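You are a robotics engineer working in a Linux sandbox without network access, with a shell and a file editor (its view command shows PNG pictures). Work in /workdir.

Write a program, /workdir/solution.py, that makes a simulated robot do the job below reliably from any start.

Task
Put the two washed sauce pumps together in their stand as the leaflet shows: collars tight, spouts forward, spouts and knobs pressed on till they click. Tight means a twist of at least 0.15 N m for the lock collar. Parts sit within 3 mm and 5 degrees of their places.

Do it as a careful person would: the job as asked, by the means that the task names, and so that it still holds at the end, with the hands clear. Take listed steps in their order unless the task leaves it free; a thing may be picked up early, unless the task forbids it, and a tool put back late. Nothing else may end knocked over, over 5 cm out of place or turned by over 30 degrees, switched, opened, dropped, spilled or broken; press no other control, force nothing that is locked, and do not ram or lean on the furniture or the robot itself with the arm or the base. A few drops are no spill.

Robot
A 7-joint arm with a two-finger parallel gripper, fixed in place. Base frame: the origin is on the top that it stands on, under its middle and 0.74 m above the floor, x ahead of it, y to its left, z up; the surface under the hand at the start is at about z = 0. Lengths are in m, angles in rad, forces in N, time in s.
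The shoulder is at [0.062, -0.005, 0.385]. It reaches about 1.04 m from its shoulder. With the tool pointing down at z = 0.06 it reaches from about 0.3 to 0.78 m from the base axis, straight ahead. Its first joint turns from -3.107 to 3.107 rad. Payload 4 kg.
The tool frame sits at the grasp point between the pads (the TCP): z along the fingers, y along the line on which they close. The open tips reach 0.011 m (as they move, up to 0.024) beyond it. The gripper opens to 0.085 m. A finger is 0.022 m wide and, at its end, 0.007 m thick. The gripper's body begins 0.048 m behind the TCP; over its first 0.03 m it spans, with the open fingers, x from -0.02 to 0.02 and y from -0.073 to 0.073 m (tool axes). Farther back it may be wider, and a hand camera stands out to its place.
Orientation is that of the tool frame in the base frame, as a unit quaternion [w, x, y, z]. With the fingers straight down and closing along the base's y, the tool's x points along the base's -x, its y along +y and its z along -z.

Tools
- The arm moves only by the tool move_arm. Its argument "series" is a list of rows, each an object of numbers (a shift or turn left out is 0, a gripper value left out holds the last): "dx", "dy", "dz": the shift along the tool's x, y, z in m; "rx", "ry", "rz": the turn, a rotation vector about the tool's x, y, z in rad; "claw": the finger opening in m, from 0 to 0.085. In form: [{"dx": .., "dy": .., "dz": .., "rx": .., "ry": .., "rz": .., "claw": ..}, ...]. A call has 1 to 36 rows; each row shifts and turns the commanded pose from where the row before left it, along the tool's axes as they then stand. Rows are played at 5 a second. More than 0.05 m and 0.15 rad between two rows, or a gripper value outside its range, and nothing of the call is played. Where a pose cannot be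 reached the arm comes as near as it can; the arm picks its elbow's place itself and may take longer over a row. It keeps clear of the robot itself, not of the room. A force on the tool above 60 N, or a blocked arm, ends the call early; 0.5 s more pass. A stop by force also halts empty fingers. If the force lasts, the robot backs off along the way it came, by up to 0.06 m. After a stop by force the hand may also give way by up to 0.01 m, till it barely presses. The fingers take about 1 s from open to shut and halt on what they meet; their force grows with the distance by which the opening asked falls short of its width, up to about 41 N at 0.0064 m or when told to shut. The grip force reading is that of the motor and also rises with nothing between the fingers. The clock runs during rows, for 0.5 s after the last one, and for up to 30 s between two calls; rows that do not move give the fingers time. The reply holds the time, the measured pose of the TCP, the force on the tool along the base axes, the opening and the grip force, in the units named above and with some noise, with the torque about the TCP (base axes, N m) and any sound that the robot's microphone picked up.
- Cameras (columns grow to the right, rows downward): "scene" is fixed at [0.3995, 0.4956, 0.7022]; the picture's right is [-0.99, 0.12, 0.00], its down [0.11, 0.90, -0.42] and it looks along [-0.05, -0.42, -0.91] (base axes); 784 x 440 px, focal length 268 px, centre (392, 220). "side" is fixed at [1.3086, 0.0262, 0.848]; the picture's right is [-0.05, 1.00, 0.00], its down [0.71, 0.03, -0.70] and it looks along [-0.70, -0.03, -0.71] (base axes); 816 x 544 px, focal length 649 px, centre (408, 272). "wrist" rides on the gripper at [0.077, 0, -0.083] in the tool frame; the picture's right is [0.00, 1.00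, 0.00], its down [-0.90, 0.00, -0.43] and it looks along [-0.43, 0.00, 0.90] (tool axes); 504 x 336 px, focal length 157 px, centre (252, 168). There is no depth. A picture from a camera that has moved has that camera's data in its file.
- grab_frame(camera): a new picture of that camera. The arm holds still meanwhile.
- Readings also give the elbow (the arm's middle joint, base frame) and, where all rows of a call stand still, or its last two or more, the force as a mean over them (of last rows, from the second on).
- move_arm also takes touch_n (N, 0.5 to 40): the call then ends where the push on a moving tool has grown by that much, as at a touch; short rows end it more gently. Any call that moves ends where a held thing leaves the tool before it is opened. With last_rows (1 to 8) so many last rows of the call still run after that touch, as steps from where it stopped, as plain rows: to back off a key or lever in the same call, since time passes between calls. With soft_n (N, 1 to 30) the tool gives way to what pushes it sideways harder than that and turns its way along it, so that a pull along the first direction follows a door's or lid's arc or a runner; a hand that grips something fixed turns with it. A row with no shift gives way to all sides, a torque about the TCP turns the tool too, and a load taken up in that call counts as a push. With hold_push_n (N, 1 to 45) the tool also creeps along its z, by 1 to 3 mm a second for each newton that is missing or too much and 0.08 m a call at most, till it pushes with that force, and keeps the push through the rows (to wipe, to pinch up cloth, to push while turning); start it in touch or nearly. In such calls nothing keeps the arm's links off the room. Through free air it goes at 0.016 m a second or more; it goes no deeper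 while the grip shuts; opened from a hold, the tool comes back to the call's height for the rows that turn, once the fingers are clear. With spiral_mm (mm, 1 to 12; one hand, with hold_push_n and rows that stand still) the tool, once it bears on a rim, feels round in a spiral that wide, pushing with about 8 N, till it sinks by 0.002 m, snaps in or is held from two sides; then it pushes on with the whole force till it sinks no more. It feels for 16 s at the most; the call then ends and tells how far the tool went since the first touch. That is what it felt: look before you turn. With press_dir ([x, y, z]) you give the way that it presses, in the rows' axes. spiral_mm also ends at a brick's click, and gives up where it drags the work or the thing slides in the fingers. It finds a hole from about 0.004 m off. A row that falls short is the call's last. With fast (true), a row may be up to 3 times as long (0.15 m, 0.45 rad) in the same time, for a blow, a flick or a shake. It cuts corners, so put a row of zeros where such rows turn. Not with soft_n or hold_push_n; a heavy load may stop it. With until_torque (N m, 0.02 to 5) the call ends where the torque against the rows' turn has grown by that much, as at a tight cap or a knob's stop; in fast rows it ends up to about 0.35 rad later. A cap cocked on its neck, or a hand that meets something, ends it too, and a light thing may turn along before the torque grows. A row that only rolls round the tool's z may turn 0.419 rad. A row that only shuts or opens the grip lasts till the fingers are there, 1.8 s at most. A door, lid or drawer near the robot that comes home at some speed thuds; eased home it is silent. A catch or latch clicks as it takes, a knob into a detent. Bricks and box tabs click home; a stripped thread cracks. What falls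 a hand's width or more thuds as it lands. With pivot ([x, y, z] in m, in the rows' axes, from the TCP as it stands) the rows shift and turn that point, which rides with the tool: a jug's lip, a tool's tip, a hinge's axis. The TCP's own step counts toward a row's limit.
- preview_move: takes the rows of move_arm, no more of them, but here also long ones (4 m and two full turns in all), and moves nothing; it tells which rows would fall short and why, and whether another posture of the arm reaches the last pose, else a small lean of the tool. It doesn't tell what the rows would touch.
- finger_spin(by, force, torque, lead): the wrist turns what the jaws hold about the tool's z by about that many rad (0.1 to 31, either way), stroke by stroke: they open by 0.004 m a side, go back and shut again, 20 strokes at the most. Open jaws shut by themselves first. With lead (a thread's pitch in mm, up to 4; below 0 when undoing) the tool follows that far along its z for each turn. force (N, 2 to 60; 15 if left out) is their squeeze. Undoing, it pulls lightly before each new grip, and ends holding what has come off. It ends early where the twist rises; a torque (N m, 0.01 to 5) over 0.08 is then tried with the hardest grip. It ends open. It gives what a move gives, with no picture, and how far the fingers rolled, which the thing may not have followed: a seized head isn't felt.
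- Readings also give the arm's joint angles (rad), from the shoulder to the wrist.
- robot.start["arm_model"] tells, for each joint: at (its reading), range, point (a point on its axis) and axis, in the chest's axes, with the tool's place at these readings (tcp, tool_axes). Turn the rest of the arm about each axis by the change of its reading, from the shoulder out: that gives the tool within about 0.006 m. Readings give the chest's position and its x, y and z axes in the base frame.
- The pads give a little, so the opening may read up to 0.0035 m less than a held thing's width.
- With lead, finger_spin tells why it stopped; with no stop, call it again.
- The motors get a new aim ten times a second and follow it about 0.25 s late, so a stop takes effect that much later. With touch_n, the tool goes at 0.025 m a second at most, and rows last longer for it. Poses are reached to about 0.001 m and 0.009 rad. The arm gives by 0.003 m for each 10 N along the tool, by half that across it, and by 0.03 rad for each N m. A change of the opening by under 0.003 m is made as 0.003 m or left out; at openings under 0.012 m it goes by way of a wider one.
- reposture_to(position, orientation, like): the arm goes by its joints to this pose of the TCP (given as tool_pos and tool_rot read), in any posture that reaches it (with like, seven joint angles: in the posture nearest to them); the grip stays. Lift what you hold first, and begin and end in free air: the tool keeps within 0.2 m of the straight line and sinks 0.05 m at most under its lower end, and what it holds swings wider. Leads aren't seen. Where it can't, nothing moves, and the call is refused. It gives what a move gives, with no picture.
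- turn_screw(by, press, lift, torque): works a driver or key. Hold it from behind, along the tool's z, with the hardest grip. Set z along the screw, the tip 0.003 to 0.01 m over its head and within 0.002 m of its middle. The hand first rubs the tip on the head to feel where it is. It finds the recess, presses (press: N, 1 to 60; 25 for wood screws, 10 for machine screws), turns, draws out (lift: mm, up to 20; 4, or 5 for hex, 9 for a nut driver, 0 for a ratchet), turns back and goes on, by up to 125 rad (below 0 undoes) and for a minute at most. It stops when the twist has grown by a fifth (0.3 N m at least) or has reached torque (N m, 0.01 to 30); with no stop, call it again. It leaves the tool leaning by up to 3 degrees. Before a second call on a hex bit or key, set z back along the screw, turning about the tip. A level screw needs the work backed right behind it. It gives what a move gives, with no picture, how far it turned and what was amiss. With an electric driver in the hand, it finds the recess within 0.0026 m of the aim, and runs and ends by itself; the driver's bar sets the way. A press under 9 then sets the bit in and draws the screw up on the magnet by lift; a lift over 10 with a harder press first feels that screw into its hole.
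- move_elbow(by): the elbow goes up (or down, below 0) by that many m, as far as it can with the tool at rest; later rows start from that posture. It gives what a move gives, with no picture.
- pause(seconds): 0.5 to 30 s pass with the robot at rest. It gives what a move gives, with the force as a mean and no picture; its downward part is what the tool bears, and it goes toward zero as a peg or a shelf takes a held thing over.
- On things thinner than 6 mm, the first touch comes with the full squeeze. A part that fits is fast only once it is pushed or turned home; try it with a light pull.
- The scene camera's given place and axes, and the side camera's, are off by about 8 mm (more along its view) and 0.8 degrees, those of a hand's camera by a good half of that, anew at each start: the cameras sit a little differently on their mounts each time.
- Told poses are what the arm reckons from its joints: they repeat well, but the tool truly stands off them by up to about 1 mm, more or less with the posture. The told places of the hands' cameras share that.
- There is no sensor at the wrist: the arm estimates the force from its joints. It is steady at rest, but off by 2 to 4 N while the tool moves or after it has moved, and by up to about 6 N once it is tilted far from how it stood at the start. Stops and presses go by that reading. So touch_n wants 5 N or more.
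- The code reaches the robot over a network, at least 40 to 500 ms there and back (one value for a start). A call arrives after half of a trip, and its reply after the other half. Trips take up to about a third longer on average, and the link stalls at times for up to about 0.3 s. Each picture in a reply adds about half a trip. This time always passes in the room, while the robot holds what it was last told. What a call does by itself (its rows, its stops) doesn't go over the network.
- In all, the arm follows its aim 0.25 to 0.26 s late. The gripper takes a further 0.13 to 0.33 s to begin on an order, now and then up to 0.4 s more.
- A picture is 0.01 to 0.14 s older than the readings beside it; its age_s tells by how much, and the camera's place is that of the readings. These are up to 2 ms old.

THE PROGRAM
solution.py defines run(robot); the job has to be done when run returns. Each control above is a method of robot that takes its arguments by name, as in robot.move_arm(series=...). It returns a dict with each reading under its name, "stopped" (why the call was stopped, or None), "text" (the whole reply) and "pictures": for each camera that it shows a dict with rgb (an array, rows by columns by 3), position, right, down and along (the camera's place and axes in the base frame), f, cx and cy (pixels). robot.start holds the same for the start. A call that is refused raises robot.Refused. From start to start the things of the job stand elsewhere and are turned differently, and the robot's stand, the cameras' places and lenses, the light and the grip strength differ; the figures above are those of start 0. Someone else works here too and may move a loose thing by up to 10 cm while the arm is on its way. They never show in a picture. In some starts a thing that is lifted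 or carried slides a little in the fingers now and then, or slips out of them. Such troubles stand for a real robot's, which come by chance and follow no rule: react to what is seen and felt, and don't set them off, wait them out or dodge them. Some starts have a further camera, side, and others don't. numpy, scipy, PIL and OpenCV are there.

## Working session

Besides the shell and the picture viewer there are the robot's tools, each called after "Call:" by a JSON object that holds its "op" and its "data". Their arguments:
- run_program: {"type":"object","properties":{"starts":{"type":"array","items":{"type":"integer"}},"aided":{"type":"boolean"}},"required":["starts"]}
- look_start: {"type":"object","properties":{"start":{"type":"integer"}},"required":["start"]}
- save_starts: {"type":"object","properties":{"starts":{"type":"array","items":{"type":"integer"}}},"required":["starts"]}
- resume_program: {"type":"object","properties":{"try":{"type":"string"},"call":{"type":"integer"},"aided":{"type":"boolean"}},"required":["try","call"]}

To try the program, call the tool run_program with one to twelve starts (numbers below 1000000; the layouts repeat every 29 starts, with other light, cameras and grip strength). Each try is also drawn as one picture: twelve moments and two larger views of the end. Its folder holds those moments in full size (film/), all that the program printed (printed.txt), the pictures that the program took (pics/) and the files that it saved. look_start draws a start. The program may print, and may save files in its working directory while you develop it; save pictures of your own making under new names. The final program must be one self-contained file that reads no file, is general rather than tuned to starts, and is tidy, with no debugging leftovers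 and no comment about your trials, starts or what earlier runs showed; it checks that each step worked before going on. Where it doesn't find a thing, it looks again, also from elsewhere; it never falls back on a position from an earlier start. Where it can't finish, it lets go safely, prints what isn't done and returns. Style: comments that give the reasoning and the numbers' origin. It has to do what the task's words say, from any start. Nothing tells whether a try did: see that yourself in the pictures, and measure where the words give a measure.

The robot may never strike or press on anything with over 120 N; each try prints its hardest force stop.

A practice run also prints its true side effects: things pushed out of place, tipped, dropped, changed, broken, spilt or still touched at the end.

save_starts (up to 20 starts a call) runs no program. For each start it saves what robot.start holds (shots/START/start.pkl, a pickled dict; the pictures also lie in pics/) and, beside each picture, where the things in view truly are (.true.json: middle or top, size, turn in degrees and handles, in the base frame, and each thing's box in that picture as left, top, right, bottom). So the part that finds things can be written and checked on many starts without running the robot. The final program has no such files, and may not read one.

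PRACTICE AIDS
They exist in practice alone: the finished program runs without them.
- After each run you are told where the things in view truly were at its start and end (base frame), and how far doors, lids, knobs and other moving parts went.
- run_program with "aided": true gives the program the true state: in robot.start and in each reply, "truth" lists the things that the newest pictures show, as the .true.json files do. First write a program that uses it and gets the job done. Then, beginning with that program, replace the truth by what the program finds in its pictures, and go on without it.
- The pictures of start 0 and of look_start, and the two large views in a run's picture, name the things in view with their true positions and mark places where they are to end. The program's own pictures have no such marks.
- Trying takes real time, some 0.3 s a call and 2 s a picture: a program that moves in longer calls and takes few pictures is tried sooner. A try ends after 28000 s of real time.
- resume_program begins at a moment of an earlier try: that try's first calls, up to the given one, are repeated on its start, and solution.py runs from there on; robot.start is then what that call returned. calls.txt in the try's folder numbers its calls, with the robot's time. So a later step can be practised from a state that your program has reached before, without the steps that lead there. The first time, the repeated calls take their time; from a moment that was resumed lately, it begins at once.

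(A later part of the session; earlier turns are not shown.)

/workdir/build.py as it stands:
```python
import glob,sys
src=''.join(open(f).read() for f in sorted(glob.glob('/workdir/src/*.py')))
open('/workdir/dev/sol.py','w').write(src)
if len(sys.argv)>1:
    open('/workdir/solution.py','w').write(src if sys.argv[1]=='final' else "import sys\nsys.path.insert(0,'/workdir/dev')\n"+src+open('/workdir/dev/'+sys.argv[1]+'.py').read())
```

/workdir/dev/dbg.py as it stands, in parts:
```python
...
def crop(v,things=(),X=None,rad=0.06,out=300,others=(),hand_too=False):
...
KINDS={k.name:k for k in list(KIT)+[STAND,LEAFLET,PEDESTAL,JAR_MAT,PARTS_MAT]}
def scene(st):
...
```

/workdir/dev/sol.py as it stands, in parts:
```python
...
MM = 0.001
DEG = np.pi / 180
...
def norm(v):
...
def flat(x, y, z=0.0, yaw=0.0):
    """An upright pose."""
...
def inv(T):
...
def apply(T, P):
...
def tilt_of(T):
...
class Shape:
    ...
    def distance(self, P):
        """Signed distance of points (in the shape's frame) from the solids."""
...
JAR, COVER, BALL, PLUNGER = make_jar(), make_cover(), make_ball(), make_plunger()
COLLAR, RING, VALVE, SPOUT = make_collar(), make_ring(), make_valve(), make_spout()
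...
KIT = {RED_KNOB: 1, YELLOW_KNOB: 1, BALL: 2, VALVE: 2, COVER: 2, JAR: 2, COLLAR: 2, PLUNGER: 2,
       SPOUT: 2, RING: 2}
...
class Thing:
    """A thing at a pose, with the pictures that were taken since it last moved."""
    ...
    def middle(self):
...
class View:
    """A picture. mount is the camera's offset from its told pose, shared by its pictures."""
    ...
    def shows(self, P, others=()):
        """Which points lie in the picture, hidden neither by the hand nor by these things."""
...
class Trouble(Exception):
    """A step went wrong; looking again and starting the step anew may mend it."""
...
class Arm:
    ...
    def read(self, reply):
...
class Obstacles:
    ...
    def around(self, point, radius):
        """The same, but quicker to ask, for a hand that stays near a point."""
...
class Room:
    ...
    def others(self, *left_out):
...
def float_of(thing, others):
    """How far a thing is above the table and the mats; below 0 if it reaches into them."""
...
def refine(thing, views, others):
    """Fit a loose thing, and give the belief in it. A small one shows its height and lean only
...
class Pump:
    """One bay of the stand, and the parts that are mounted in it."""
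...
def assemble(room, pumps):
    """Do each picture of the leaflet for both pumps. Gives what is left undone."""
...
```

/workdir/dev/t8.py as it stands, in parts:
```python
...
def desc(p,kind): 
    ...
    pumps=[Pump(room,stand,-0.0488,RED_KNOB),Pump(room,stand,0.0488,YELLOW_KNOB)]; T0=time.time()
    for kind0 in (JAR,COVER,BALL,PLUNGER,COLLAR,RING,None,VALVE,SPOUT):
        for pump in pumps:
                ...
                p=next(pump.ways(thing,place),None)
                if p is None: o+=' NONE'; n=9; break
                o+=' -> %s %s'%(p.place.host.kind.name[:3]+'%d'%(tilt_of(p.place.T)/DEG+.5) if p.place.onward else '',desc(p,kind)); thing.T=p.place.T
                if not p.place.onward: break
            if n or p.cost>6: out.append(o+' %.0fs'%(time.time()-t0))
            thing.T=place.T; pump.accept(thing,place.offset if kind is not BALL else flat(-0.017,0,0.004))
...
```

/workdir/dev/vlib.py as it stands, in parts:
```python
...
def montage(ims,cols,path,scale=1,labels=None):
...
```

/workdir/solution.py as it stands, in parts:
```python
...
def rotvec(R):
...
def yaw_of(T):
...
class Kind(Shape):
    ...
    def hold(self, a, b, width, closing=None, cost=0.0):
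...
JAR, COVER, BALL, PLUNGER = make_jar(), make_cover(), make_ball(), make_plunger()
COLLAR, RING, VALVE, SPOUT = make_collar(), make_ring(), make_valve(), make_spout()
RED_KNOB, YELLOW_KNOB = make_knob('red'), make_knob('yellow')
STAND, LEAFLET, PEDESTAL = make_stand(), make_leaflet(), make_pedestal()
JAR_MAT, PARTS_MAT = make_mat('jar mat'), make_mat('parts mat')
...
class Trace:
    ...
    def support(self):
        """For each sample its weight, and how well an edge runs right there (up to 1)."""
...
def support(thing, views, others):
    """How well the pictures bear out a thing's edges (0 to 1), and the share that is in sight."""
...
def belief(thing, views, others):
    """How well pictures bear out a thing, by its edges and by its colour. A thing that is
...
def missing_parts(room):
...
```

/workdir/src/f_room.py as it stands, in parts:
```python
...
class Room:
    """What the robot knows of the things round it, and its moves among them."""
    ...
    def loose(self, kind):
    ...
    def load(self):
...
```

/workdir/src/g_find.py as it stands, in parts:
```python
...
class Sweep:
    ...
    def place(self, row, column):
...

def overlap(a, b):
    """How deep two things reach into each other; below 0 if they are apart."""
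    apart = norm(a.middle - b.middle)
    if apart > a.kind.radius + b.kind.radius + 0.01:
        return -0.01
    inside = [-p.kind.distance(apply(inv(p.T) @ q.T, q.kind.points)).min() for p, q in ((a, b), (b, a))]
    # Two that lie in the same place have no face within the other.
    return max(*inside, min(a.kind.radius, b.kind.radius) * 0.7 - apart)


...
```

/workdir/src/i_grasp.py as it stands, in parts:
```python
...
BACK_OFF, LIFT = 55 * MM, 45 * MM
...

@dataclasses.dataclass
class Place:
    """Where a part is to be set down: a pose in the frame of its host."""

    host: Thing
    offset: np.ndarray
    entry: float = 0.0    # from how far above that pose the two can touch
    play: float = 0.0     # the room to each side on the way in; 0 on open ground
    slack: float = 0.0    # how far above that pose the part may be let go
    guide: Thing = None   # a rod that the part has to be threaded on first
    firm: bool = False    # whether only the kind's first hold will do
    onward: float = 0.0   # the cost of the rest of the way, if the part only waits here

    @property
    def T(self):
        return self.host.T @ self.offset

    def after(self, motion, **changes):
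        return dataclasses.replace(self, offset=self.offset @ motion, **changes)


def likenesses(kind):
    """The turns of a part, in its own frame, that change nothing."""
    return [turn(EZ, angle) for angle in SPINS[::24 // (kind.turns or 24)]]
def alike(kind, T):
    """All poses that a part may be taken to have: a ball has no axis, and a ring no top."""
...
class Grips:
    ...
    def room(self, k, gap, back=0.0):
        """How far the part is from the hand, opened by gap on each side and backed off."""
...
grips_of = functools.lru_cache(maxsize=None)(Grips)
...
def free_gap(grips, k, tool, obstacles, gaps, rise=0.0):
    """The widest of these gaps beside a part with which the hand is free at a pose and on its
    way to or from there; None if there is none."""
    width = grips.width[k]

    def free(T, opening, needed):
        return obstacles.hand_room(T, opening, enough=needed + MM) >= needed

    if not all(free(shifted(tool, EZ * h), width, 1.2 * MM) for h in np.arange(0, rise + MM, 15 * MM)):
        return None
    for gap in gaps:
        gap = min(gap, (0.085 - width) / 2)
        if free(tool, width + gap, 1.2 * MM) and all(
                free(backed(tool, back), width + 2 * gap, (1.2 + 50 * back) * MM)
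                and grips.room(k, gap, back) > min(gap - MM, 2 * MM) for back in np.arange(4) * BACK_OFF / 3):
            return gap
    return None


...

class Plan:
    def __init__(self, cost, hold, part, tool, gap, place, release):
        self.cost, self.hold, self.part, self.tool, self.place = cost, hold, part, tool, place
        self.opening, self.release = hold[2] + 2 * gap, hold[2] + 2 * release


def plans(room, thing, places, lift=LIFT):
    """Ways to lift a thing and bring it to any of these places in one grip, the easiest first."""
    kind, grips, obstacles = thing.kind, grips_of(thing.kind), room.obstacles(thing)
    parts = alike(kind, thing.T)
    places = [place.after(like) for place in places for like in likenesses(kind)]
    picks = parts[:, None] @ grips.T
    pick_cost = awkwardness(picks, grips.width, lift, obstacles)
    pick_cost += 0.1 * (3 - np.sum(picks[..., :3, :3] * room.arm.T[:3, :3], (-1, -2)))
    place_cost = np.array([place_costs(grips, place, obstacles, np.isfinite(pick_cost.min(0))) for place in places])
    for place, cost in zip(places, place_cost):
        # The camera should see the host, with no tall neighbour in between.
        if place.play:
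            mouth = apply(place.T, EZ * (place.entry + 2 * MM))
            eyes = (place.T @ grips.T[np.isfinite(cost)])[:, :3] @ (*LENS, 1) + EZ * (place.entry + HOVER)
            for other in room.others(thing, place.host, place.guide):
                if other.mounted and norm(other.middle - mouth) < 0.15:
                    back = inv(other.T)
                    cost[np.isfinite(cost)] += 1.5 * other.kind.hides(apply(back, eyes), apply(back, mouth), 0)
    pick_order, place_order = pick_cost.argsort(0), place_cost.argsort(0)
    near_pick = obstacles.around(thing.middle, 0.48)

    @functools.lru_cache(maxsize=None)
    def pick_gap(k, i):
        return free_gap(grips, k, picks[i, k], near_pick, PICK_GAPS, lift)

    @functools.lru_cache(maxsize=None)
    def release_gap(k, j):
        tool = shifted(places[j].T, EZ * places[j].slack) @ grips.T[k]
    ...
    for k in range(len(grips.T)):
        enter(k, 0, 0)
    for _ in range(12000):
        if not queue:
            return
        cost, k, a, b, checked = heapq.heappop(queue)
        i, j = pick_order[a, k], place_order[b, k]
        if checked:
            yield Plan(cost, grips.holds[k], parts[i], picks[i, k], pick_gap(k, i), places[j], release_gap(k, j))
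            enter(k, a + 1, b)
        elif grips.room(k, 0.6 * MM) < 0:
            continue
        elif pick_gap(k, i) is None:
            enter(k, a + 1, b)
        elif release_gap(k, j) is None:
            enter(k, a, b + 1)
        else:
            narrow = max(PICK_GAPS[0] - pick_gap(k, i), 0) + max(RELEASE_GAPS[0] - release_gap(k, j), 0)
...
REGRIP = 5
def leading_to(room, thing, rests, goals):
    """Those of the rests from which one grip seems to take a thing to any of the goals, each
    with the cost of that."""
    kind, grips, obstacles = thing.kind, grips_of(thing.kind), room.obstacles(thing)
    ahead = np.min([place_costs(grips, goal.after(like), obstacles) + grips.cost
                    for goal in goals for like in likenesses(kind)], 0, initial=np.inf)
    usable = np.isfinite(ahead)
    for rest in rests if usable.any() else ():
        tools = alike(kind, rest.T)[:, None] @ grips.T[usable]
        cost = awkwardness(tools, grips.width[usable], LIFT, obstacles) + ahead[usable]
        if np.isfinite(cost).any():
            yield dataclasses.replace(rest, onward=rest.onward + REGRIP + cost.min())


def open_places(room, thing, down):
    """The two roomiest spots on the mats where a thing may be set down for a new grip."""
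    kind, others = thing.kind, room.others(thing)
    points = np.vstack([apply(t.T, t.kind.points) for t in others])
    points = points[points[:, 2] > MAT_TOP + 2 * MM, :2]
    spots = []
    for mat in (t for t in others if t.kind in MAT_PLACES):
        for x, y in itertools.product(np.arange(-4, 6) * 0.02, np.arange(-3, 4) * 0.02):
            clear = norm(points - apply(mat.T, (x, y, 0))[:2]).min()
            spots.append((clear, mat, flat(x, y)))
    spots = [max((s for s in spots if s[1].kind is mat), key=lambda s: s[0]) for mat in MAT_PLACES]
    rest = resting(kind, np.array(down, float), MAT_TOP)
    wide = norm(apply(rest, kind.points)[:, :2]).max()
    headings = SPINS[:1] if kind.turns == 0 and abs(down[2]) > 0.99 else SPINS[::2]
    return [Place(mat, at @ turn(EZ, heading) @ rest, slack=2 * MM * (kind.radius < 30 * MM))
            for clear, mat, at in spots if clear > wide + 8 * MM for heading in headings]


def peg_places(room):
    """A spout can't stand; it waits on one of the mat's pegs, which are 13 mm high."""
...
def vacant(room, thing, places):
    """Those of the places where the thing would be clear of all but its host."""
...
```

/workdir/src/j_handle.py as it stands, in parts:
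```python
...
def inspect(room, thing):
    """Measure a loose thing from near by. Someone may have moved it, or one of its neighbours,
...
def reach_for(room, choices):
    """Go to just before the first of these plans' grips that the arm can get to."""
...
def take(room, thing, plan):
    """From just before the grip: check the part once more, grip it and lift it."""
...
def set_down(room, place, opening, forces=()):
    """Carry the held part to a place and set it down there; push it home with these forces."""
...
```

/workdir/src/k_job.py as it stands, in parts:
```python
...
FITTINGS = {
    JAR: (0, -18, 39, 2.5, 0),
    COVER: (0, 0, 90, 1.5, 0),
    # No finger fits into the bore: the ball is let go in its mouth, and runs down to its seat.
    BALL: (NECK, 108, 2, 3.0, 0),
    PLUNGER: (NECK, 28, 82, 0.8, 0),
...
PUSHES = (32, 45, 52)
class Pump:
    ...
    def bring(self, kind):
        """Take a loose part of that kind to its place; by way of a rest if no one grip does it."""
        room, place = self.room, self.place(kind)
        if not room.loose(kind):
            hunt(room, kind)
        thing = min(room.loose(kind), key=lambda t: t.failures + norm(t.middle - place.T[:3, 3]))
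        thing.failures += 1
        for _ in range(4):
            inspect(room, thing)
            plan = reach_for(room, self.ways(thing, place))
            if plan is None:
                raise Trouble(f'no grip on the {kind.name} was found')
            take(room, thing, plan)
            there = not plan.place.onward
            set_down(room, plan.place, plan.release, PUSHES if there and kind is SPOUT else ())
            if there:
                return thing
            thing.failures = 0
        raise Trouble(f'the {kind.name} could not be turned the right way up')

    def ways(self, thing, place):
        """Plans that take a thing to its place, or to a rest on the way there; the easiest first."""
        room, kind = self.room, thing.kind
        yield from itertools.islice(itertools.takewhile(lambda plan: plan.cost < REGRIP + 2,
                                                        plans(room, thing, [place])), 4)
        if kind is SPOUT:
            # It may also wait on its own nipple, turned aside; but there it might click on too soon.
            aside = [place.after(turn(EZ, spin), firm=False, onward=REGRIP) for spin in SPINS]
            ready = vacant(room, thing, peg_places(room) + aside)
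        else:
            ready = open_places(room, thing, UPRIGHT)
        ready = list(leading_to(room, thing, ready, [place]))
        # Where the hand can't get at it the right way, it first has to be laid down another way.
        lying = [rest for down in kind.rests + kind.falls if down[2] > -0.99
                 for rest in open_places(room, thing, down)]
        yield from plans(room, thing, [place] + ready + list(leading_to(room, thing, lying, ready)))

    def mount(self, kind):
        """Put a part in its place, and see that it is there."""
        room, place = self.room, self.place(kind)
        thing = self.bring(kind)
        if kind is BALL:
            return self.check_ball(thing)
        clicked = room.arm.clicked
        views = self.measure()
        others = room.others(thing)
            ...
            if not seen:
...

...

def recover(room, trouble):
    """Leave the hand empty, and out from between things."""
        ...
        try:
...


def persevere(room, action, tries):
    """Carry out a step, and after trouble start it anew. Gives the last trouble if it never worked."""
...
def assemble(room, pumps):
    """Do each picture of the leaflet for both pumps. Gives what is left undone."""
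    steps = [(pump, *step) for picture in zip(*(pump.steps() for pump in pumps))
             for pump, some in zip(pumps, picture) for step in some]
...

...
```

```bash
cd /workdir && python3 - <<'EOF'
def sub(path,a,b,n=1):
    s=open(path).read(); assert s.count(a)>=1,(path,a); open(path,'w').write(s.replace(a,b) if n==0 else s.replace(a,b,n))
s=open('src/i_grasp.py').read()
a=s.index('class Plan:'); b=s.index('    picks = parts[:, None]')
s=s[:a]+'''@dataclasses.dataclass
class Plan:
    """One grip that takes a part from where it lies to a place."""

    cost: float
    hold: tuple
    part: np.ndarray    # the pose that the part is taken to have
    tool: np.ndarray    # the tool's pose on it
    opening: float      # of the fingers, as they come in
    release: float      # and as they leave
    wish: Place         # the place as it was asked for
    place: Place        # the same, turned as suits the grip


def plans(room, thing, wishes, lift=LIFT, start=None):
    """Ways to lift a thing and bring it to any of these places in one grip, the easiest first.
    start is a pose to reckon from instead of its present one."""
    kind, grips, obstacles = thing.kind, grips_of(thing.kind), room.obstacles(thing)
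    parts = alike(kind, thing.T if start is None else start)
    places = [wish.after(like) for wish in wishes for like in likenesses(kind)]
    if not places:
        return
'''+s[b:]
s=s.replace("near_pick = obstacles.around(thing.middle, 0.48)","near_pick = obstacles.around(parts[0, :3, 3], 0.52)")
s=s.replace('''            yield Plan(cost, grips.holds[k], parts[i], picks[i, k], pick_gap(k, i), places[j], release_gap(k, j))
''','''            openings = grips.width[k] + 2 * np.array([pick_gap(k, i), release_gap(k, j)])
            yield Plan(cost, grips.holds[k], parts[i], picks[i, k], *openings,
                       wishes[j * len(wishes) // len(places)], places[j])
''')
s=s.replace('@dataclasses.dataclass\nclass Place:','@dataclasses.dataclass(eq=False)\nclass Place:')
s=s.replace('''    onward: float = 0.0   # the cost of the rest of the way, if the part only waits here
''','''    onward: float = 0.0   # if the part only waits here: the cost of the rest of the way
    goals: tuple = ()     # and the places that it may go on to
''')
s=s.replace("onward=rest.onward + REGRIP + cost.min())","onward=rest.onward + REGRIP + cost.min(), goals=goals)")
a=s.index('def open_places(')
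s=s[:a]+'''def sure_plans(room, thing, places):
    """A few plans for each of the places, but for a rest only if the way on is really free."""
    places = list(places)
    for _ in range(14):
        some = list(itertools.islice(plans(room, thing, places), 3))
        if not some:
            return
        wish = some[0].wish
        places.remove(wish)
        if not wish.goals or next(plans(room, thing, wish.goals, start=wish.T), None):
            yield from (plan for plan in some if plan.wish is wish)


'''+s[a:]
s+='''

def all_rests(room, thing):
    """Everywhere that a thing can wait, in any way that it can lie."""
    rests = [rest for down in thing.kind.rests + thing.kind.falls for rest in open_places(room, thing, down)]
    return rests + (vacant(room, thing, peg_places(room)) if thing.kind is SPOUT else [])
'''
open('src/i_grasp.py','w').write(s)

s=open('src/k_job.py').read()
a=s.index("            plan = reach_for(room, self.ways(thing, place))"); b=s.index("            thing.failures = 0")
s=s[:a]+'''            plan = reach_for(room, self.ways(thing, place))
            if plan is None:
                make_room(room, thing)
                continue
            take(room, thing, plan)
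            set_down(room, plan.place, plan.release, PUSHES if plan.wish is place and kind is SPOUT else ())
            if plan.wish is place:
                return thing
'''+s[b:]
s=s.replace("        for _ in range(4):\n            inspect(room, thing)","        for _ in range(5):\n            inspect(room, thing)")
s=s.replace("could not be turned the right way up","could not be brought to its place")
a=s.index("        lying = [rest for down"); b=s.index("    def mount(self")
s=s[:a]+'''        lying = [rest for rest in all_rests(room, thing) if tilt_of(rest.T) > DEG]
        yield from sure_plans(room, thing, [place, *ready, *leading_to(room, thing, lying, ready)])

'''+s[b:]
a=s.index("def recover(")
s=s[:a]+'''def clear_round_stand(room, pumps):
    """Once the pumps stand, the hand may not get at a small part right beside them. Such a part
    is laid on a mat while the stand is still empty."""
    stand = pumps[0].stand
    for thing in room.others():
        if thing.kind in KIT and thing.kind not in (JAR, COVER) and distance_between(thing, stand) < 0.05:
            ghosts = [Thing(kind, stand.T @ pump.bay @ flat(x * MM, 0, (z - FITTINGS[JAR][1]) * MM))
                      for pump in pumps for kind, (x, z, *_) in FITTINGS.items() if kind is not SPOUT]
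            room.things += ghosts
            later = next(plans(room, thing, all_rests(room, thing)), None)
            del room.things[-len(ghosts):]
            if later is None or later.cost > 3:
                move_aside(room, thing, all_rests(room, thing))


'''+s[a:]
s=s.replace('''    steps = [(pump, *step) for picture''','''    persevere(room, functools.partial(clear_round_stand, room, pumps), 3)
    steps = [(pump, *step) for picture''')
open('src/k_job.py','w').write(s)
s=open('src/j_handle.py').read()
s+='''

def move_aside(room, thing, rests):
    """Lay a loose thing on one of these rests; whether there was a grip for that."""
    inspect(room, thing)
    plan = reach_for(room, sure_plans(room, thing, rests))
    if plan:
        take(room, thing, plan)
        set_down(room, plan.place, plan.release)
    return bool(plan)


def make_room(room, thing):
    """Move away the loose neighbour that is most in the way of the hand: near, and tall."""
    near = [t for t in room.others(thing) if t.kind in KIT and not t.mounted and distance_between(t, thing) < 0.12]
    for other in sorted(near, key=lambda t: distance_between(t, thing) - t.middle[2] / 2):
        rests = []
        for rest in all_rests(room, other):
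            apart = distance_between(Thing(other.kind, rest.T), thing)
            if apart > distance_between(other, thing) + 0.02:
                rests.append(dataclasses.replace(rest, onward=60 * max(0.12 - apart, 0)))
        if move_aside(room, other, rests):
            return
    raise Trouble(f'no grip on the {thing.kind.name} was found')
'''
open('src/j_handle.py','w').write(s)
sub('src/g_find.py','''def overlap(a, b):''','''def distance_between(a, b):
    return b.kind.distance(apply(inv(b.T) @ a.T, a.kind.points)).min()


def overlap(a, b):''')
sub('src/g_find.py',"    inside = [-p.kind.distance(apply(inv(p.T) @ q.T, q.kind.points)).min() for p, q in ((a, b), (b, a))]\n","")
sub('src/g_find.py',"return max(*inside, min(","return max(-distance_between(a, b), -distance_between(b, a), min(")

s=open('dev/t8.py').read()
s=s.replace('''    for kind0 in (JAR''','''    import sol
    def fake_move(room,thing,rests):
        p=next(sure_plans(room,thing,rests),None)
        out.append('  aside %s %s'%(thing.kind.name,p and (p.place.host.kind.name,int(tilt_of(p.place.T)/DEG),desc(p,thing.kind))))
        if p: thing.T=p.place.T
        return bool(p)
    sol.move_aside=fake_move; clear_round_stand(room,pumps)
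    for kind0 in (JAR''')
s=s.replace("if p is None: o+=' NONE'; n=9; break","""if p is None:
                    o+=' NONE'
                    try: make_room(room,thing); continue
                    except Trouble: n=9; break""").replace('range(4)','range(5)')
open('dev/t8.py','w').write(s)
EOF
python3 build.py && cd dev && (timeout 550 python3 t8.py 0 1 2 3 4 5 6 > /tmp/t8a.txt 2>&1 & timeout 550 python3 t8.py 7 8 9 10 11 12 23 > /tmp/t8b.txt 2>&1; wait); cat /tmp/t8a.txt /tmp/t8b.txt | grep -v "^    spout.*\] t1.. -> ...0 [^>]*->  "
```

```text
0 20s no valve
    spout [-2 50] t100 -> jar106 12.7 h4 51/44 g4/3 -> par0 7.9 h1 46/60 g11/6 ->  0.3 h0 0/0 g11/6 11s
1 16s  spout [18 32] t102 -> cov0 12.3 h1 45/60 g7/6 ->  0.0 h0 0/0 g11/6 4s
2 21s   aside valve ('parts mat', 0, '0.1 h0 0/0 g11/6')
    jar [ 10 -41] t6 ->  9.5 h1 39/45 g11/6 2s
    jar [ -6 -42] t8 ->  9.2 h1 37/45 g11/6 1s
3 20s   aside valve ('parts mat', 0, '1.5 h0 15/15 g7/6')
    cover [-17 -43] t75 -> jar0 9.7 h1 35/75 g11/6 ->  0.4 h0 15/15 g11/6 3s
4 14s  ring [-9 33] t0 ->  6.3 h0 45/45 g11/6 1s
    valve [16 37] t89 -> par0 8.0 h0 60/30 g11/6 ->  1.3 h0 0/0 g11/6 3s
5 23s  cover [  3 -44] t0 ->  11.9 h1 45/45 g7/6 2s
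     aside plunger ('parts mat', 0, '0.0 h0 2/0 g11/6')
    ball [-13  22] t0 NONE ->  1.0 h0 0/0 g11/6 2s
    spout [15  6] t107 -> par106 3.1 h1 3/1 g11/6 -> cov0 9.6 h1 46/60 g11/6 ->  0.1 h0 0/0 g11/6 8s
6 16s   aside valve ('jar mat', 90, '0.8 h0 0/0 g11/6')
    valve [  3 -16] t90 -> jar90 2.1 h0 0/15 g11/3 -> par0 6.4 h0 60/30 g11/6 ->  1.3 h0 0/0 g11/6 6s
7 15s  spout [ 8 44] t105 -> cov0 9.6 h1 46/60 g11/6 ->  0.1 h0 0/0 g11/6 4s
8 24s  cover [-18 -40] t84 -> jar0 7.3 h1 39/60 g11/6 ->  0.0 h0 0/0 g11/6 5s
   no valve
    spout [ 3 43] t106 -> jar106 3.7 h1 18/19 g11/6 -> par0 8.6 h1 46/60 g11/6 ->  0.5 h0 0/0 g11/6 11s
9 15s  jar [  5 -42] t0 -> jar0 10.8 h2 60/60 g11/6 ->  2.4 h6 30/30 g11/6 2s
10 9s  ring [-16  14] t89 ->  6.3 h0 30/60 g11/6 2s
   no valve
11 20s  cover [ 15 -36] t0 ->  10.0 h1 45/45 g11/6 3s
    spout [-5 36] t104 -> jar106 4.0 h1 18/16 g11/6 -> par0 10.8 h1 61/45 g11/6 ->  0.4 h0 15/15 g11/6 8s
12 8s  valve [ 3 12] t89 -> par90 2.2 h0 16/15 g11/6 -> par0 8.0 h0 60/30 g11/6 ->  1.3 h0 0/0 g11/6 4s
   no spout
23 19s  spout [-3 48] t105 -> jar106 4.2 h1 22/19 g11/6 -> par0 8.6 h1 46/60 g11/6 ->  0.0 h0 0/0 g11/6 7s
    spout [12 49] t107 -> jar106 8.4 h1 35/31 g4/6 -> par0 8.7 h1 46/60 g11/6 ->  0.0 h0 0/0 g11/6 8s
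```

```bash
cd /workdir && sed -i '/^        self.views = \[\]$/d; /^        self.views.append(view)$/d' src/f_room.py && cat > dev/trace.py <<'EOF'

import pickle,time,os,traceback
NAMES={'sauce jar':JAR,'pump cover':COVER,'valve ball':BALL,'pump plunger':PLUNGER,'lock collar':COLLAR,'portion ring':RING,'outlet valve':VALVE,'sauce spout':SPOUT,'ketchup knob':RED_KNOB,'mustard knob':YELLOW_KNOB}
G=dict(t=0,n=0,pic=0,t0=time.time(),truth=None,room=None,meta=[],depth=0)
LOG=open('log.txt','w',buffering=1); CALLS=open('moves.txt','w',buffering=1)
def log(*a): print('%4d %4.0f p%d'%(G['n'],G['t'],G['pic']),*a,file=LOG)
def mm(v): return '['+' '.join('%.1f'%x for x in np.asarray(v)*1000)+']'
def lean_(T): return np.arccos(np.clip(-T[2,2],-1,1))/DEG
def show(t):
    o='%s %s y%.0f t%.1f'%(t.kind.name,mm(t.middle),yaw_of(t.T)/DEG,tilt_of(t.T)/DEG)
    P=apply(t.T,t.kind.points); c=(P.min(0)+P.max(0))/2
    d=[c-np.array(x['centre']) for x in G['truth'] or [] if NAMES.get(x['name']) is t.kind]
    return o+(' err'+mm(min(d,key=norm)) if d and min(map(norm,d))<0.03 else '')
class Spy:
    def __init__(s,r): s.r=r; s.start=r.start; s.Refused=r.Refused
    def __getattr__(s,n):
        def f(**k):
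            G['n']+=1
            out=getattr(s.r,n)(**k)
            if 't' in out: G['t']=out['t']
            if n=='grab_frame':
                G['pic']+=1; G['truth']=out.get('truth'); room=G['room']
                G['meta'].append(dict(n=G['n'],pic={a:b for a,b in out['pictures']['wrist'].items() if a!='rgb'},png=cv2.imencode('.png',out['pictures']['wrist']['rgb'])[1],tool=room.arm.T,width=room.arm.width,mount=room.arm.mount.copy(),truth=G['truth'],
                    things=[(t.kind.name,t.T,t.mounted) for t in room.others()],held=room.held and (room.held.kind.name,room.in_hand)))
            elif n!='preview_move':
                print(G['n'],'%.1f'%G['t'],n,len(k.get('series',())),{a:b for a,b in k.items() if a not in('series','press_dir')} or '',mm(out['tool_pos']),'F',np.round(out['force'],1).tolist(),'w%.1f'%(out['gripper_width']*1000),out.get('heard') or '',(out['stopped'] or '')[:70],out.get('fingers rolled',''),file=CALLS)
                if out.get('heard'): log('HEARD',out['heard'])
            elif 'would fall short' in out: print(G['n'],'preview',str(out['would fall short'])[:200],file=CALLS)
            return out
        return f
def wrap_(owner,name,after=None,before=None):
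    f=owner[name] if isinstance(owner,dict) else getattr(owner,name)
    def g(*a,**k):
        if before: before(*a,**k)
        try: r=f(*a,**k)
        except Trouble as e:
            if not getattr(e,'told',0): log('!!',name,e); e.told=1
            raise
        if after: after(r,*a,**k)
        return r
    owner.__setitem__(name,g) if isinstance(owner,dict) else setattr(owner,name,g)
g_=globals()
def pdesc(p,*a):
    if p is None: return log(' no plan')
    log(' plan %.1f w%.0f lean %.0f/%.0f open %.0f/%.0f -> %s%s'%(p.cost,p.hold[2]*1000,lean_(p.tool),lean_(p.place.T@inv(p.part)@p.tool),p.opening*1000,p.release*1000,p.place.host.kind.name,' rest t%.0f'%(tilt_of(p.place.T)/DEG) if p.place.onward else ''))
wrap_(g_,'inspect',lambda r,room,t:log(' seen',show(t),'b%.2f'%belief(t,t.views,room.others())))
wrap_(g_,'reach_for',pdesc)
wrap_(g_,'take',lambda r,room,t,p:log(' took',show(t),'moved',mm(t.middle-apply(p.part,t.kind.middle)),'w%.1f'%(room.arm.width*1000)))
def b_(room,view): G['ih']=room.in_hand
wrap_(g_,'measure_in_hand',lambda r,room,v:log(' inhand',show(room.held),'d',mm(apply(room.in_hand,room.held.kind.middle)-apply(G['ih'],room.held.kind.middle)),np.round(rotvec(room.in_hand[:3,:3]@G['ih'][:3,:3].T)/DEG,1),'s%.2f'%support(v.held,[v],room.others())[0]),b_)
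wrap_(g_,'take_aim',lambda r,room,p:log(' aim mouth',mm((r[0]@room.in_hand-p.T)[:3,3]),'seat',mm((r[1]@room.in_hand-p.T)[:3,3])))
wrap_(g_,'work_in',lambda r,room,p,m,s:log(' short %.1f'%(r*1000),'off',mm((room.arm.T-s)[:2,3])))
wrap_(g_,'recover',None,lambda room,t:log('RECOVER',t))
wrap_(g_,'hunt',lambda r,room,k:log(' hunted',[show(t) for t in room.loose(k)]))
wrap_(g_,'make_room',None,lambda room,t:log('MAKE ROOM'))
wrap_(Pump,'measure',lambda r,p:log(' measured',*[show(p.parts[k])+' off'+mm(apply(inv(p.stand.T@p.bay),p.parts[k].T[:3,3])[:2]) for k in ((COVER,) if COVER in p.parts else (JAR,)) if k in p.parts]))
wrap_(Pump,'accept',None,lambda p,t,o:log(' accept',show(t),'rel',mm(apply(inv((p.parts.get(COVER) or p.parts.get(JAR) or p.stand).T@o),t.T[:3,3]))))
wrap_(Pump,'collar_height',lambda r,*a:log(' collar high %.1f'%(r*1000)))
ALL={k.name:k for k in list(KIT)+[STAND,LEAFLET,PEDESTAL,JAR_MAT,PARTS_MAT]}
class Pk(pickle.Pickler):
    def persistent_id(s,o): return ('k',o.name) if isinstance(o,Kind) else ('r',0) if isinstance(o,Spy) else ('v',0) if isinstance(o,View) else None
class Upk(pickle.Unpickler):
    def persistent_load(s,p): return ALL[p[1]] if p[0]=='k' else G['robot'] if p[0]=='r' else None
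def dump(room,action,tries):
    if 'pumps' not in G: return
    name=getattr(action,'func',action).__name__+' '+' '.join(a.name for a in getattr(action,'args',()) if isinstance(a,Kind))
    log('==',name,'real %.0f'%(time.time()-G['t0']))
    os.makedirs('state',exist_ok=True)
    st=dict(things=[(id(t),t.kind,t.T,t.mounted,t.level) for t in room.things],mount=room.arm.mount,pumps=[(id(p.stand),p.bay,p.knob,{k:id(t) for k,t in p.parts.items()},p.offsets,p.done) for p in G['pumps']])
    Pk(open('state/%d.pkl'%G['n'],'wb')).dump(st)
wrap_(g_,'persevere',None,dump)
def before_asm(room,pumps): G['pumps']=pumps; log('survey',[k.name for k in missing_parts(room)],mm(room.arm.mount[:3]))
wrap_(g_,'assemble',None,before_asm)
room_init=Room.__init__
def init(s,r): room_init(s,r); G['room']=s
Room.__init__=init
real_run=run
RESUME=None
def run(robot):
    robot=G['robot']=Spy(robot)
    try:
        if RESUME:
            st=Upk(open(RESUME,'rb')).load(); room=Room(robot); room.floor=0; room.arm.mount[:]=st['mount']; by={}
            for i,k,T,m,l in st['things']: by[i]=Thing(k,T); by[i].mounted,by[i].level=m,l
            room.things=list(by.values()); pumps=[]
            for s,bay,knob,parts,offs,done in st['pumps']:
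                p=Pump(room,by[s],bay[1,3],knob); p.parts={k:by[i] for k,i in parts.items()}; p.offsets,p.done=offs,done; pumps.append(p)
            print(assemble(room,pumps))
        else: real_run(robot)
    except Exception: traceback.print_exc(file=LOG); raise
    finally: pickle.dump(G['meta'],open('meta.pkl','wb')); log('end real %.0f'%(time.time()-G['t0']))
EOF
python3 build.py trace && python3 -c "import ast;ast.parse(open('solution.py').read())"
```

```text
(no output)
```

Call:
{"op": "run_program", "data": {"starts": [7], "aided": true}}

```text
start 7: the program ran to its end; ended at 454 s after 290 calls; force stops 0; side effects: none; picture: runs/019_start7/film.png
truly, at the start (base frame, m): sauce jar middle [0.851, -0.244, 0.059], turned -26.0 degrees; pump cover middle [0.617, -0.419, 0.055], turned -165.0 degrees; valve ball middle [0.492, 0.308, 0.009], turned -160.0 degrees; pump plunger middle [0.363, 0.047, 0.077], turned -45.0 degrees; portion ring middle [0.508, 0.252, 0.016], turned -159.0 degrees; outlet valve middle [0.464, -0.1, 0.011], turned -169.0 degrees; sauce jar middle [0.652, 0.104, 0.054], turned -152.0 degrees; pump cover middle [0.637, -0.165, 0.063], turned 130.0 degrees; valve ball middle [0.156, 0.223, 0.009], turned 90.0 degrees; pump plunger middle [0.321, 0.089, 0.077], turned -45.0 degrees; portion ring middle [0.196, 0.254, 0.008], turned 52.0 degrees; outlet valve middle [0.419, -0.052, 0.011], turned -167.0 degrees; lock collar middle [0.419, 0.217, 0.017], turned -45.0 degrees; ketchup knob middle [0.368, 0.269, 0.021], turned -45.0 degrees; sauce spout middle [0.293, 0.361, 0.013], turned 75.0 degrees; lock collar middle [0.364, 0.17, 0.017], turned -45.0 degrees
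truly, at the end (base frame, m): sauce jar middle [0.514, 0.029, 0.062], turned -45.0 degrees; pump cover middle [0.514, 0.029, 0.081], turned 135.0 degrees; valve ball middle [0.568, -0.052, 0.041], turned 51.0 degrees; pump plunger middle [0.362, 0.045, 0.077], turned -44.0 degrees; portion ring middle [0.504, 0.253, 0.016], turned -158.0 degrees; outlet valve middle [0.464, -0.1, 0.011], turned -169.0 degrees; sauce jar middle [0.581, -0.038, 0.062], turned 135.0 degrees; pump cover middle [0.58, -0.038, 0.081], turned 135.0 degrees; valve ball middle [0.156, 0.223, 0.009], turned 90.0 degrees; pump plunger middle [0.319, 0.086, 0.077], turned -44.0 degrees; portion ring middle [0.196, 0.254, 0.008], turned 52.0 degrees; outlet valve middle [0.419, -0.052, 0.011], turned -167.0 degrees; lock collar middle [0.415, 0.216, 0.017], turned -44.0 degrees; ketchup knob middle [0.363, 0.267, 0.021], turned -44.0 degrees; sauce spout middle [0.293, 0.361, 0.013], turned 75.0 degrees; lock collar middle [0.361, 0.168, 0.017], turned -44.0 degrees
trying again: the hand met something on its way in
trying again: the hand met something on its way in
trying again: the hand met something on its way in
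trying again: the hand met something on its way in
trying again: the hand met something on its way in
trying again: the hand met something on its way in
trying again: the hand met something on its way in
Stopped, as the hand met something on its way in. Not done: ball in place (yellow knob pump), plunger in place (red knob pump), plunger in place (yellow knob pump), collar in place (red knob pump), collar tight (red knob pump), centred (red knob pump), collar in place (yellow knob pump), collar tight (yellow knob pump), centred (yellow knob pump), ring in place (red knob pump), ring in place (yellow knob pump), red knob in place (red knob pump), knob pressed on (red knob pump), yellow knob in place (yellow knob pump), knob pressed on (yellow knob pump), valve in place (red knob pump), valve in place (yellow knob pump), spout in place (red knob pump), spout pressed on (red knob pump), spout in place (yellow knob pump), spout pressed on (yellow knob pump), centred at the end (red knob pump), centred at the end (yellow knob pump).
```

```bash
cd /workdir/runs/019_start7 && head -52 log.txt; tail -1 log.txt; grep -n "as much" moves.txt | head -20
```

```text
  73  108 p24 survey ['spout'] [1.0 0.1 9.0]
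  73  108 p24 == clear_round_stand  real 81
  73  108 p24 == mount jar real 81
  79  118 p26  seen jar [650.3 102.2 52.8] y118 t0.3 err[-1.7 -1.8 -1.2] b0.72
  81  122 p26  plan 0.1 w58 lean 0/0 open 80/70 -> stand
  87  131 p27  took jar [650.4 102.3 52.9] y-62 t0.3 err[-1.6 -1.7 -1.1] moved [0.1 0.2 0.1] w58.1
  89  135 p28  inhand jar [580.8 -39.5 137.0] y-135 t0.1 err[-1.2 -1.5 -1.0] d [-0.9 0.0 -0.7] [ 0.1 -0.   0.2] s0.49
  89  135 p28  aim mouth [-1.6 -0.4 39.2] seat [-1.6 -0.4 0.2]
  94  144 p28  short -0.2 off [0.2 0.1]
 100  149 p30  measured
 100  149 p30  accept jar [579.4 -39.3 61.0] y-135 t0.2 err[-1.6 -1.3 -1.0] rel [-2.0 1.2 -1.0]
 100  149 p30 == mount jar real 106
 106  157 p32  seen jar [849.5 -245.3 57.9] y64 t5.7 err[-1.5 -1.3 -1.1] b0.69
 108  161 p32  plan 5.5 w3 lean 25/30 open 25/15 -> stand
 115  172 p33  took jar [849.4 -245.2 57.8] y64 t5.7 err[-1.6 -1.2 -1.2] moved [-0.1 0.1 -0.1] w3.0
 117  176 p34  inhand jar [510.0 30.1 135.3] y45 t1.1 err[-2.0 0.1 -1.7] d [-2.0 1.2 1.1] [ 0.2 -0.9  0.1] s0.69
 117  176 p34  aim mouth [-0.5 -1.0 39.0] seat [-0.5 -1.0 0.0]
 122  184 p34  short -2.4 off [-0.5 -0.1]
 128  190 p36  measured
 128  190 p36  accept jar [512.0 28.6 61.2] y45 t0.5 err[-2.0 -0.4 -0.8] rel [-1.7 -0.5 -0.8]
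 128  190 p36 == mount cover real 135
 134  196 p38  seen cover [635.9 -164.5 63.2] y40 t1.6 err[-1.4 -0.5 -0.2] b0.68
 136  201 p38  plan 0.2 w62 lean 2/0 open 84/74 -> jar
 143  212 p39  took cover [636.0 -164.9 63.0] y40 t1.1 err[-1.4 -0.5 -0.3] moved [0.2 -0.4 -0.2] w62.2
 145  214 p40  inhand cover [579.6 -38.5 205.1] y45 t0.4 err[-0.6 -0.7 -0.0] d [-0.5 0.6 -0.1] [ 0.1 -0.4 -0.1] s0.58
 145  214 p40  aim mouth [-0.1 0.2 90.0] seat [-0.1 0.2 0.0]
 150  225 p40  short 1.5 off [-0.7 -0.1]
 156  233 p42  measured jar [581.6 -39.6 61.0] y-135 t0.3 err[0.6 -1.6 -1.0] off[-0.7 -0.6]
 156  233 p42  accept cover [578.8 -39.2 80.6] y45 t0.3 err[-1.2 -1.4 -0.5] rel [-1.4 2.3 0.6]
 156  233 p42 == mount cover real 166
 162  239 p44  seen cover [615.1 -419.2 55.0] y105 t1.0 err[-1.6 -0.8 -0.2] b0.60
 164  242 p44  plan 1.4 w62 lean 1/0 open 84/74 -> jar
 171  253 p45  took cover [615.1 -418.9 54.8] y105 t1.3 err[-1.6 -0.7 -0.6] moved [0.0 0.4 -0.3] w61.4
 173  257 p46  inhand cover [510.9 28.3 205.1] y45 t0.6 err[0.3 0.3 0.2] d [0.6 0.7 -0.4] [0.2 0.3 0. ] s0.51
 173  257 p46  aim mouth [-0.1 0.5 90.0] seat [-0.1 0.5 0.0]
 178  268 p46  short 1.5 off [1.3 0.6]
 184  276 p48  measured jar [511.4 28.2 61.2] y47 t0.5 err[-2.6 -0.8 -0.8] off[-2.4 -0.3]
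 184  276 p48  accept cover [512.1 27.8 81.4] y45 t1.0 err[-1.4 -0.8 0.7] rel [-0.7 -0.8 1.3]
 184  276 p48 == mount ball real 195
 190  282 p50  seen ball [489.9 306.8 8.0] y-180 t0.0 err[-2.1 -1.2 -1.0] b0.81
 192  286 p50  plan 0.7 w17 lean 0/0 open 39/29 -> cover
 199  297 p51  took ball [490.1 307.0 8.0] y-150 t0.0 err[-1.9 -0.9 -1.0] moved [0.1 0.2 -0.0] w16.6
 201  302 p52  inhand ball [563.0 -53.9 176.6] y60 t0.3 err[-0.9 0.1 -1.4] d [2.3 1.2 0.6] [-0. -0.  0.] s0.50
 201  302 p52  aim mouth [0.1 -0.1 2.1] seat [0.1 -0.1 0.1]
 206  308 p52  short 0.6 off [0.0 -0.0]
 207  310 p52 HEARD thud
 212  316 p54  measured cover [578.7 -39.3 80.8] y45 t0.3 err[-1.3 -1.5 -0.3] off[-2.2 1.7]
 212  316 p54  accept ball [566.9 -51.7 142.6] y61 t0.3 rel [0.1 -0.1 104.5]
 212  316 p54 == mount ball real 218
 218  326 p56  seen ball [155.0 222.3 8.0] y-180 t0.0 err[-1.0 -0.7 -1.0] b0.82
 220  332 p56  plan 1.4 w17 lean 20/1 open 39/29 -> cover
 223  337 p57 !! take the hand met something on its way in
 290  454 p75 end real 316
39:94 143.5 move_arm 12 {'touch_n': 7} [580.6 -38.3 119.9] F [0.7, -0.5, 0.8] w58.1  stopped in row 12: the force on the tool changed by as much as was ask 
57:122 184.2 move_arm 12 {'touch_n': 7} [472.2 -3.4 126.0] F [0.1, 0.6, 0.7] w3.0  stopped in row 12: the force on the tool changed by as much as was ask 
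75:150 225.0 move_arm 25 {'touch_n': 7} [575.9 -43.2 129.2] F [0.7, -0.7, -0.2] w62.2  stopped in row 25: the force on the tool changed by as much as was ask 
93:178 267.9 move_arm 25 {'touch_n': 7} [515.8 30.5 122.4] F [0.8, -0.2, -1.5] w61.4  stopped in row 25: the force on the tool changed by as much as was ask 
118:222 335.4 move_arm 14 {'touch_n': 11} [160.1 228.5 42.5] F [0.7, 1.0, 1.4] w39.2  stopped in row 13: the force on the tool changed by as much as was ask 
123:233 355.2 move_arm 14 {'touch_n': 11} [160.3 227.2 41.2] F [2.4, 0.0, 1.4] w39.6  stopped in row 13: the force on the tool changed by as much as was ask 
128:244 374.1 move_arm 14 {'touch_n': 11} [160.1 227.6 41.2] F [0.7, -0.2, 2.2] w39.6  stopped in row 13: the force on the tool changed by as much as was ask 
133:255 392.8 move_arm 14 {'touch_n': 11} [160.2 227.6 40.8] F [1.6, 0.6, 0.9] w39.6  stopped in row 13: the force on the tool changed by as much as was ask 
138:266 411.6 move_arm 14 {'touch_n': 11} [160.4 227.7 40.2] F [1.6, 0.9, 1.0] w39.6  stopped in row 13: the force on the tool changed by as much as was ask 
143:277 430.6 move_arm 14 {'touch_n': 11} [160.8 227.9 40.6] F [0.7, 0.1, 0.4] w39.6  stopped in row 13: the force on the tool changed by as much as was ask 
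148:288 449.4 move_arm 14 {'touch_n': 11} [160.5 227.8 40.4] F [1.6, -0.6, 2.1] w39.6  stopped in row 14: the force on the tool changed by as much as was ask 
```

View /workdir/runs/019_start7/film.png

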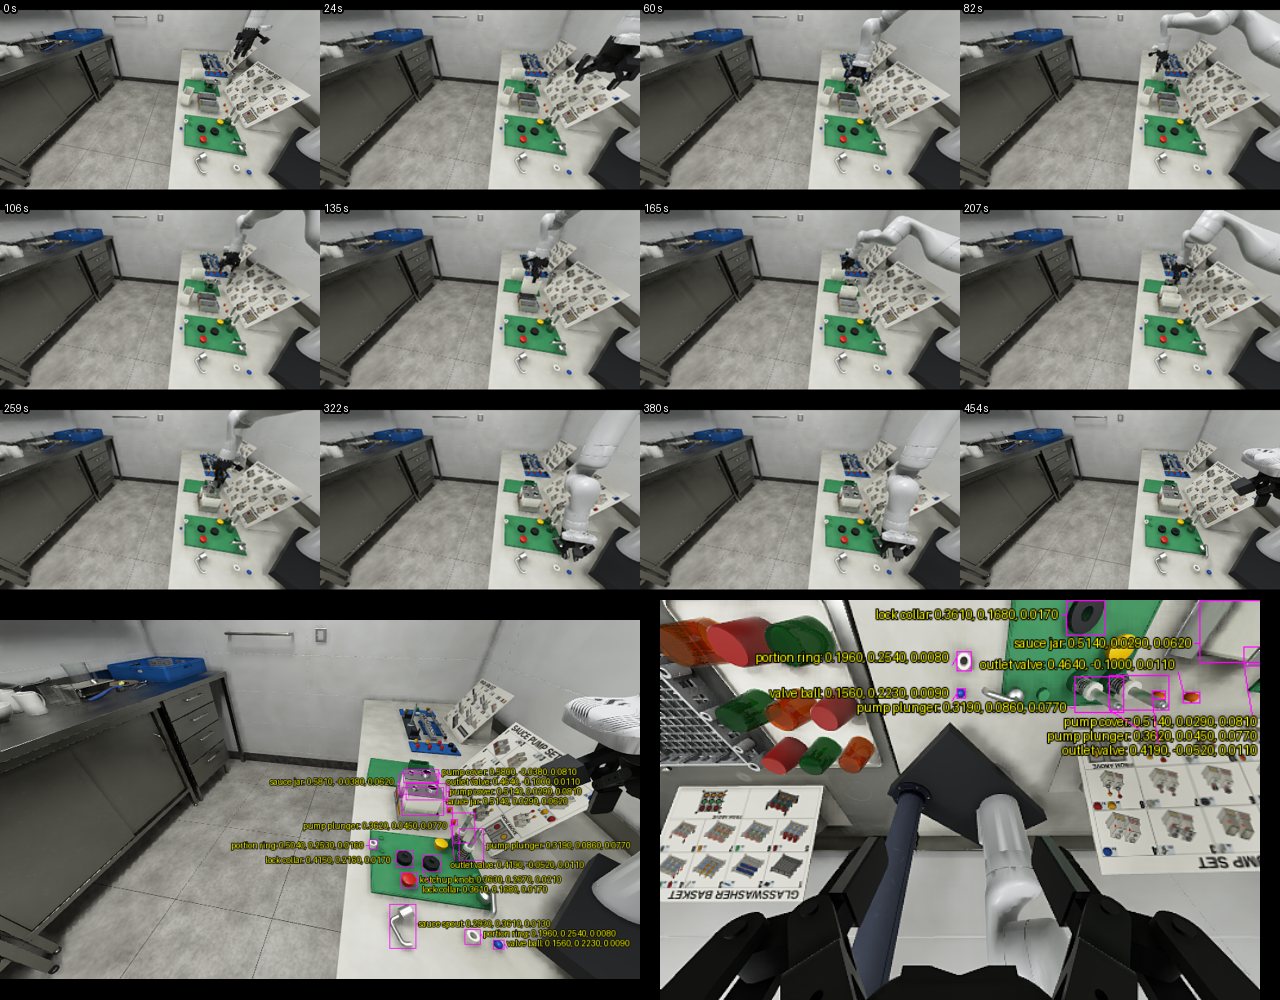

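```bash
cd /workdir/dev && cat >> dbg.py <<'EOF'
class Run:
    """pictures of a traced run; numbers as in log.txt (p1 = first)"""
    def __init__(s,name): s.dir=glob.glob(f'/workdir/runs/{name}*')[0]; s.M=pickle.load(open(s.dir+'/meta.pkl','rb'))
    def view(s,p,mount=None):
        m=s.M[p-1]; v=View(dict(m['pic'],rgb=cv2.imdecode(m['png'],1)),m['mount'] if mount is None else mount,m['tool'],m['width'])
        if m['held']: v.held=Thing(KINDS[m['held'][0]],m['tool']@m['held'][1])
        return v
    def things(s,p):
        out=[]
        for n,T,mo in s.M[p-1]['things']: out.append(Thing(KINDS[n],T)); out[-1].mounted=mo
        return out
    def truth(s,p,name=''): return [(t['name'],t['centre'],t.get('turn')) for t in s.M[p-1]['truth'] or [] if name in t['name']]
    def sheet(s,ps,path='/tmp/a.png',cols=3,out=336,X=None,rad=0.06,at=None,draw=True):
        ims=[]
        for p in ps:
            v=s.view(p); T=s.things(at or p)
            ims.append(crop(v,[t for t in T if t.kind in KIT or t.kind is STAND]*draw+[v.held]*bool(v.held and draw),X,rad,out,T))
        montage(ims,cols,path,labels=[str(p) for p in ps])
EOF
python3 -c "
from dbg import *
R=Run('019'); R.sheet([55,56,57,75],cols=2)
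print([t for p in range(1,76) for t in R.truth(p,'spout')][::12])
print([show(t) for t in R.things(55) if t.kind is SPOUT],[show(t) for t in scene(7) if t.kind is SPOUT])
"; sed -n 116,120p ../runs/019_start7/moves.txt
```

```text
[('sauce spout', [0.293, 0.361, 0.013], None), ('sauce spout', [0.293, 0.361, 0.013], None), ('sauce spout', [0.293, 0.361, 0.013], None), ('sauce spout', [0.293, 0.361, 0.013], None), ('sauce spout', [0.293, 0.361, 0.013], None), ('sauce spout', [0.293, 0.361, 0.013], None), ('sauce spout', [0.293, 0.361, 0.013], None)]
['spout [292.7 361.7  13.6] yaw 166.5 tilt 105.2'] ['spout [244.2 170.2  38.5] yaw 45.6 tilt 1.4', 'spout [292.  361.1  11.5] yaw 161.9 tilt 105.6']
217 325.6 move_arm 10  [186.7 245.9 71.7] F [0.6, -0.3, 1.0] w29.2   
220 331.7 move_arm 22  [170.2 238.2 79.6] F [0.2, -0.5, 0.3] w39.2   
222 335.4 move_arm 14 {'touch_n': 11} [160.1 228.5 42.5] F [0.7, 1.0, 1.4] w39.2  stopped in row 13: the force on the tool changed by as much as was ask 
223 337.1 move_arm 4  [171.3 237.7 79.7] F [0.3, -0.5, -0.2] w39.2   
225 341.7 move_arm 14  [193.2 194.1 66.7] F [2.2, -0.5, 0.2] w42.5   
```

View /tmp/a.png

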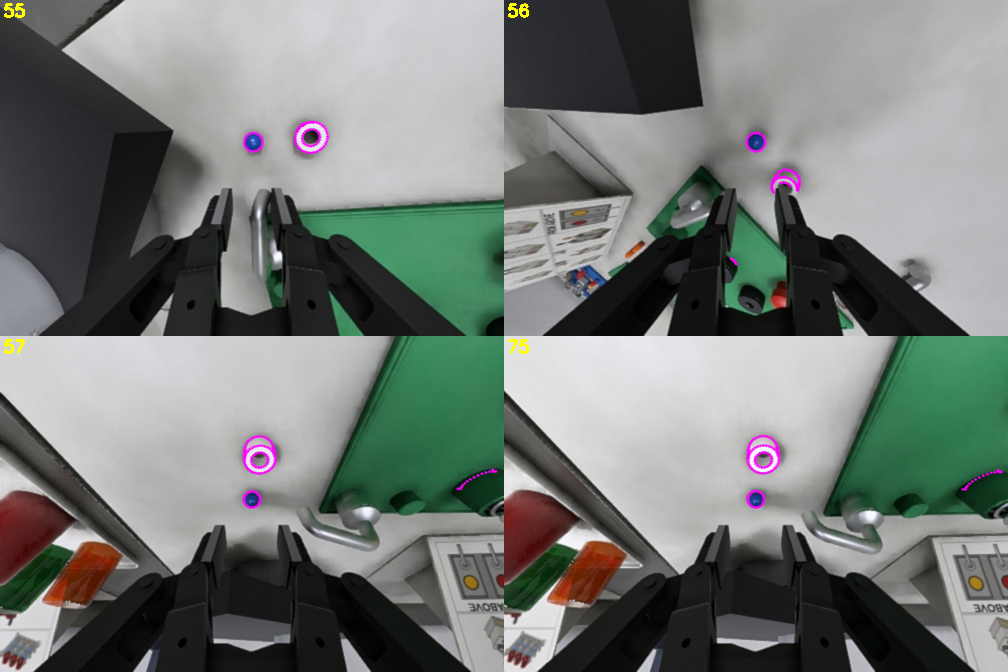

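```bash
cd /workdir/dev && python3 -c "
from dbg import *
R=Run('019'); X=np.array([0.235,0.16,0.04])
ps=[p for p in range(1,55) if R.view(p).shows(X[None])[0] and norm(R.view(p).T[:3,3]-X)<0.42]; print(ps)
R.sheet(ps[:6]+ps[-6:],cols=6,out=200,X=X,at=55,draw=False)
V=[R.view(p,R.M[30]['mount']) for p in range(1,25)]; T=R.things(26)
mat=[t for t in T if t.kind is PARTS_MAT][0]
for VV in (V[:10],V[15:]):
  for yaw in (0,30,90):
    t=Thing(SPOUT,mat.T@flat(-0.1236,0.0884,0.008,yaw*DEG)); print(yaw,'%.2f'%belief(t,VV,T),'%.2f'%refine(t,VV,T),show(t),float_of(t,T),[round(overlap(t,o)*1000) for o in T if overlap(t,o)>0])
"
```

```text
[7, 18, 19, 20, 21, 46]
0 0.51 0.52 spout [244.  170.   38.4] yaw 45.9 tilt 2.0 -0.0009821035223251118 [13]
30 0.36 0.37 spout [233.5 175.6  36.7] yaw 75.2 tilt 5.0 -0.0028466032473985284 [12]
90 0.30 0.31 spout [208.1 166.9  39.5] yaw 143.5 tilt 3.0 -0.0014521142633963525 [13]
0 0.49 0.53 spout [244.6 170.2  38.6] yaw 45.0 tilt 2.0 -0.0006602862872396864 [13]
30 0.32 0.36 spout [234.1 176.1  40.1] yaw 74.9 tilt 3.6 -0.0007382281812587568 [12]
90 0.31 0.35 spout [210.4 169.5  40.9] yaw 136.6 tilt 3.3 -0.0006834855518651935 [12]
```

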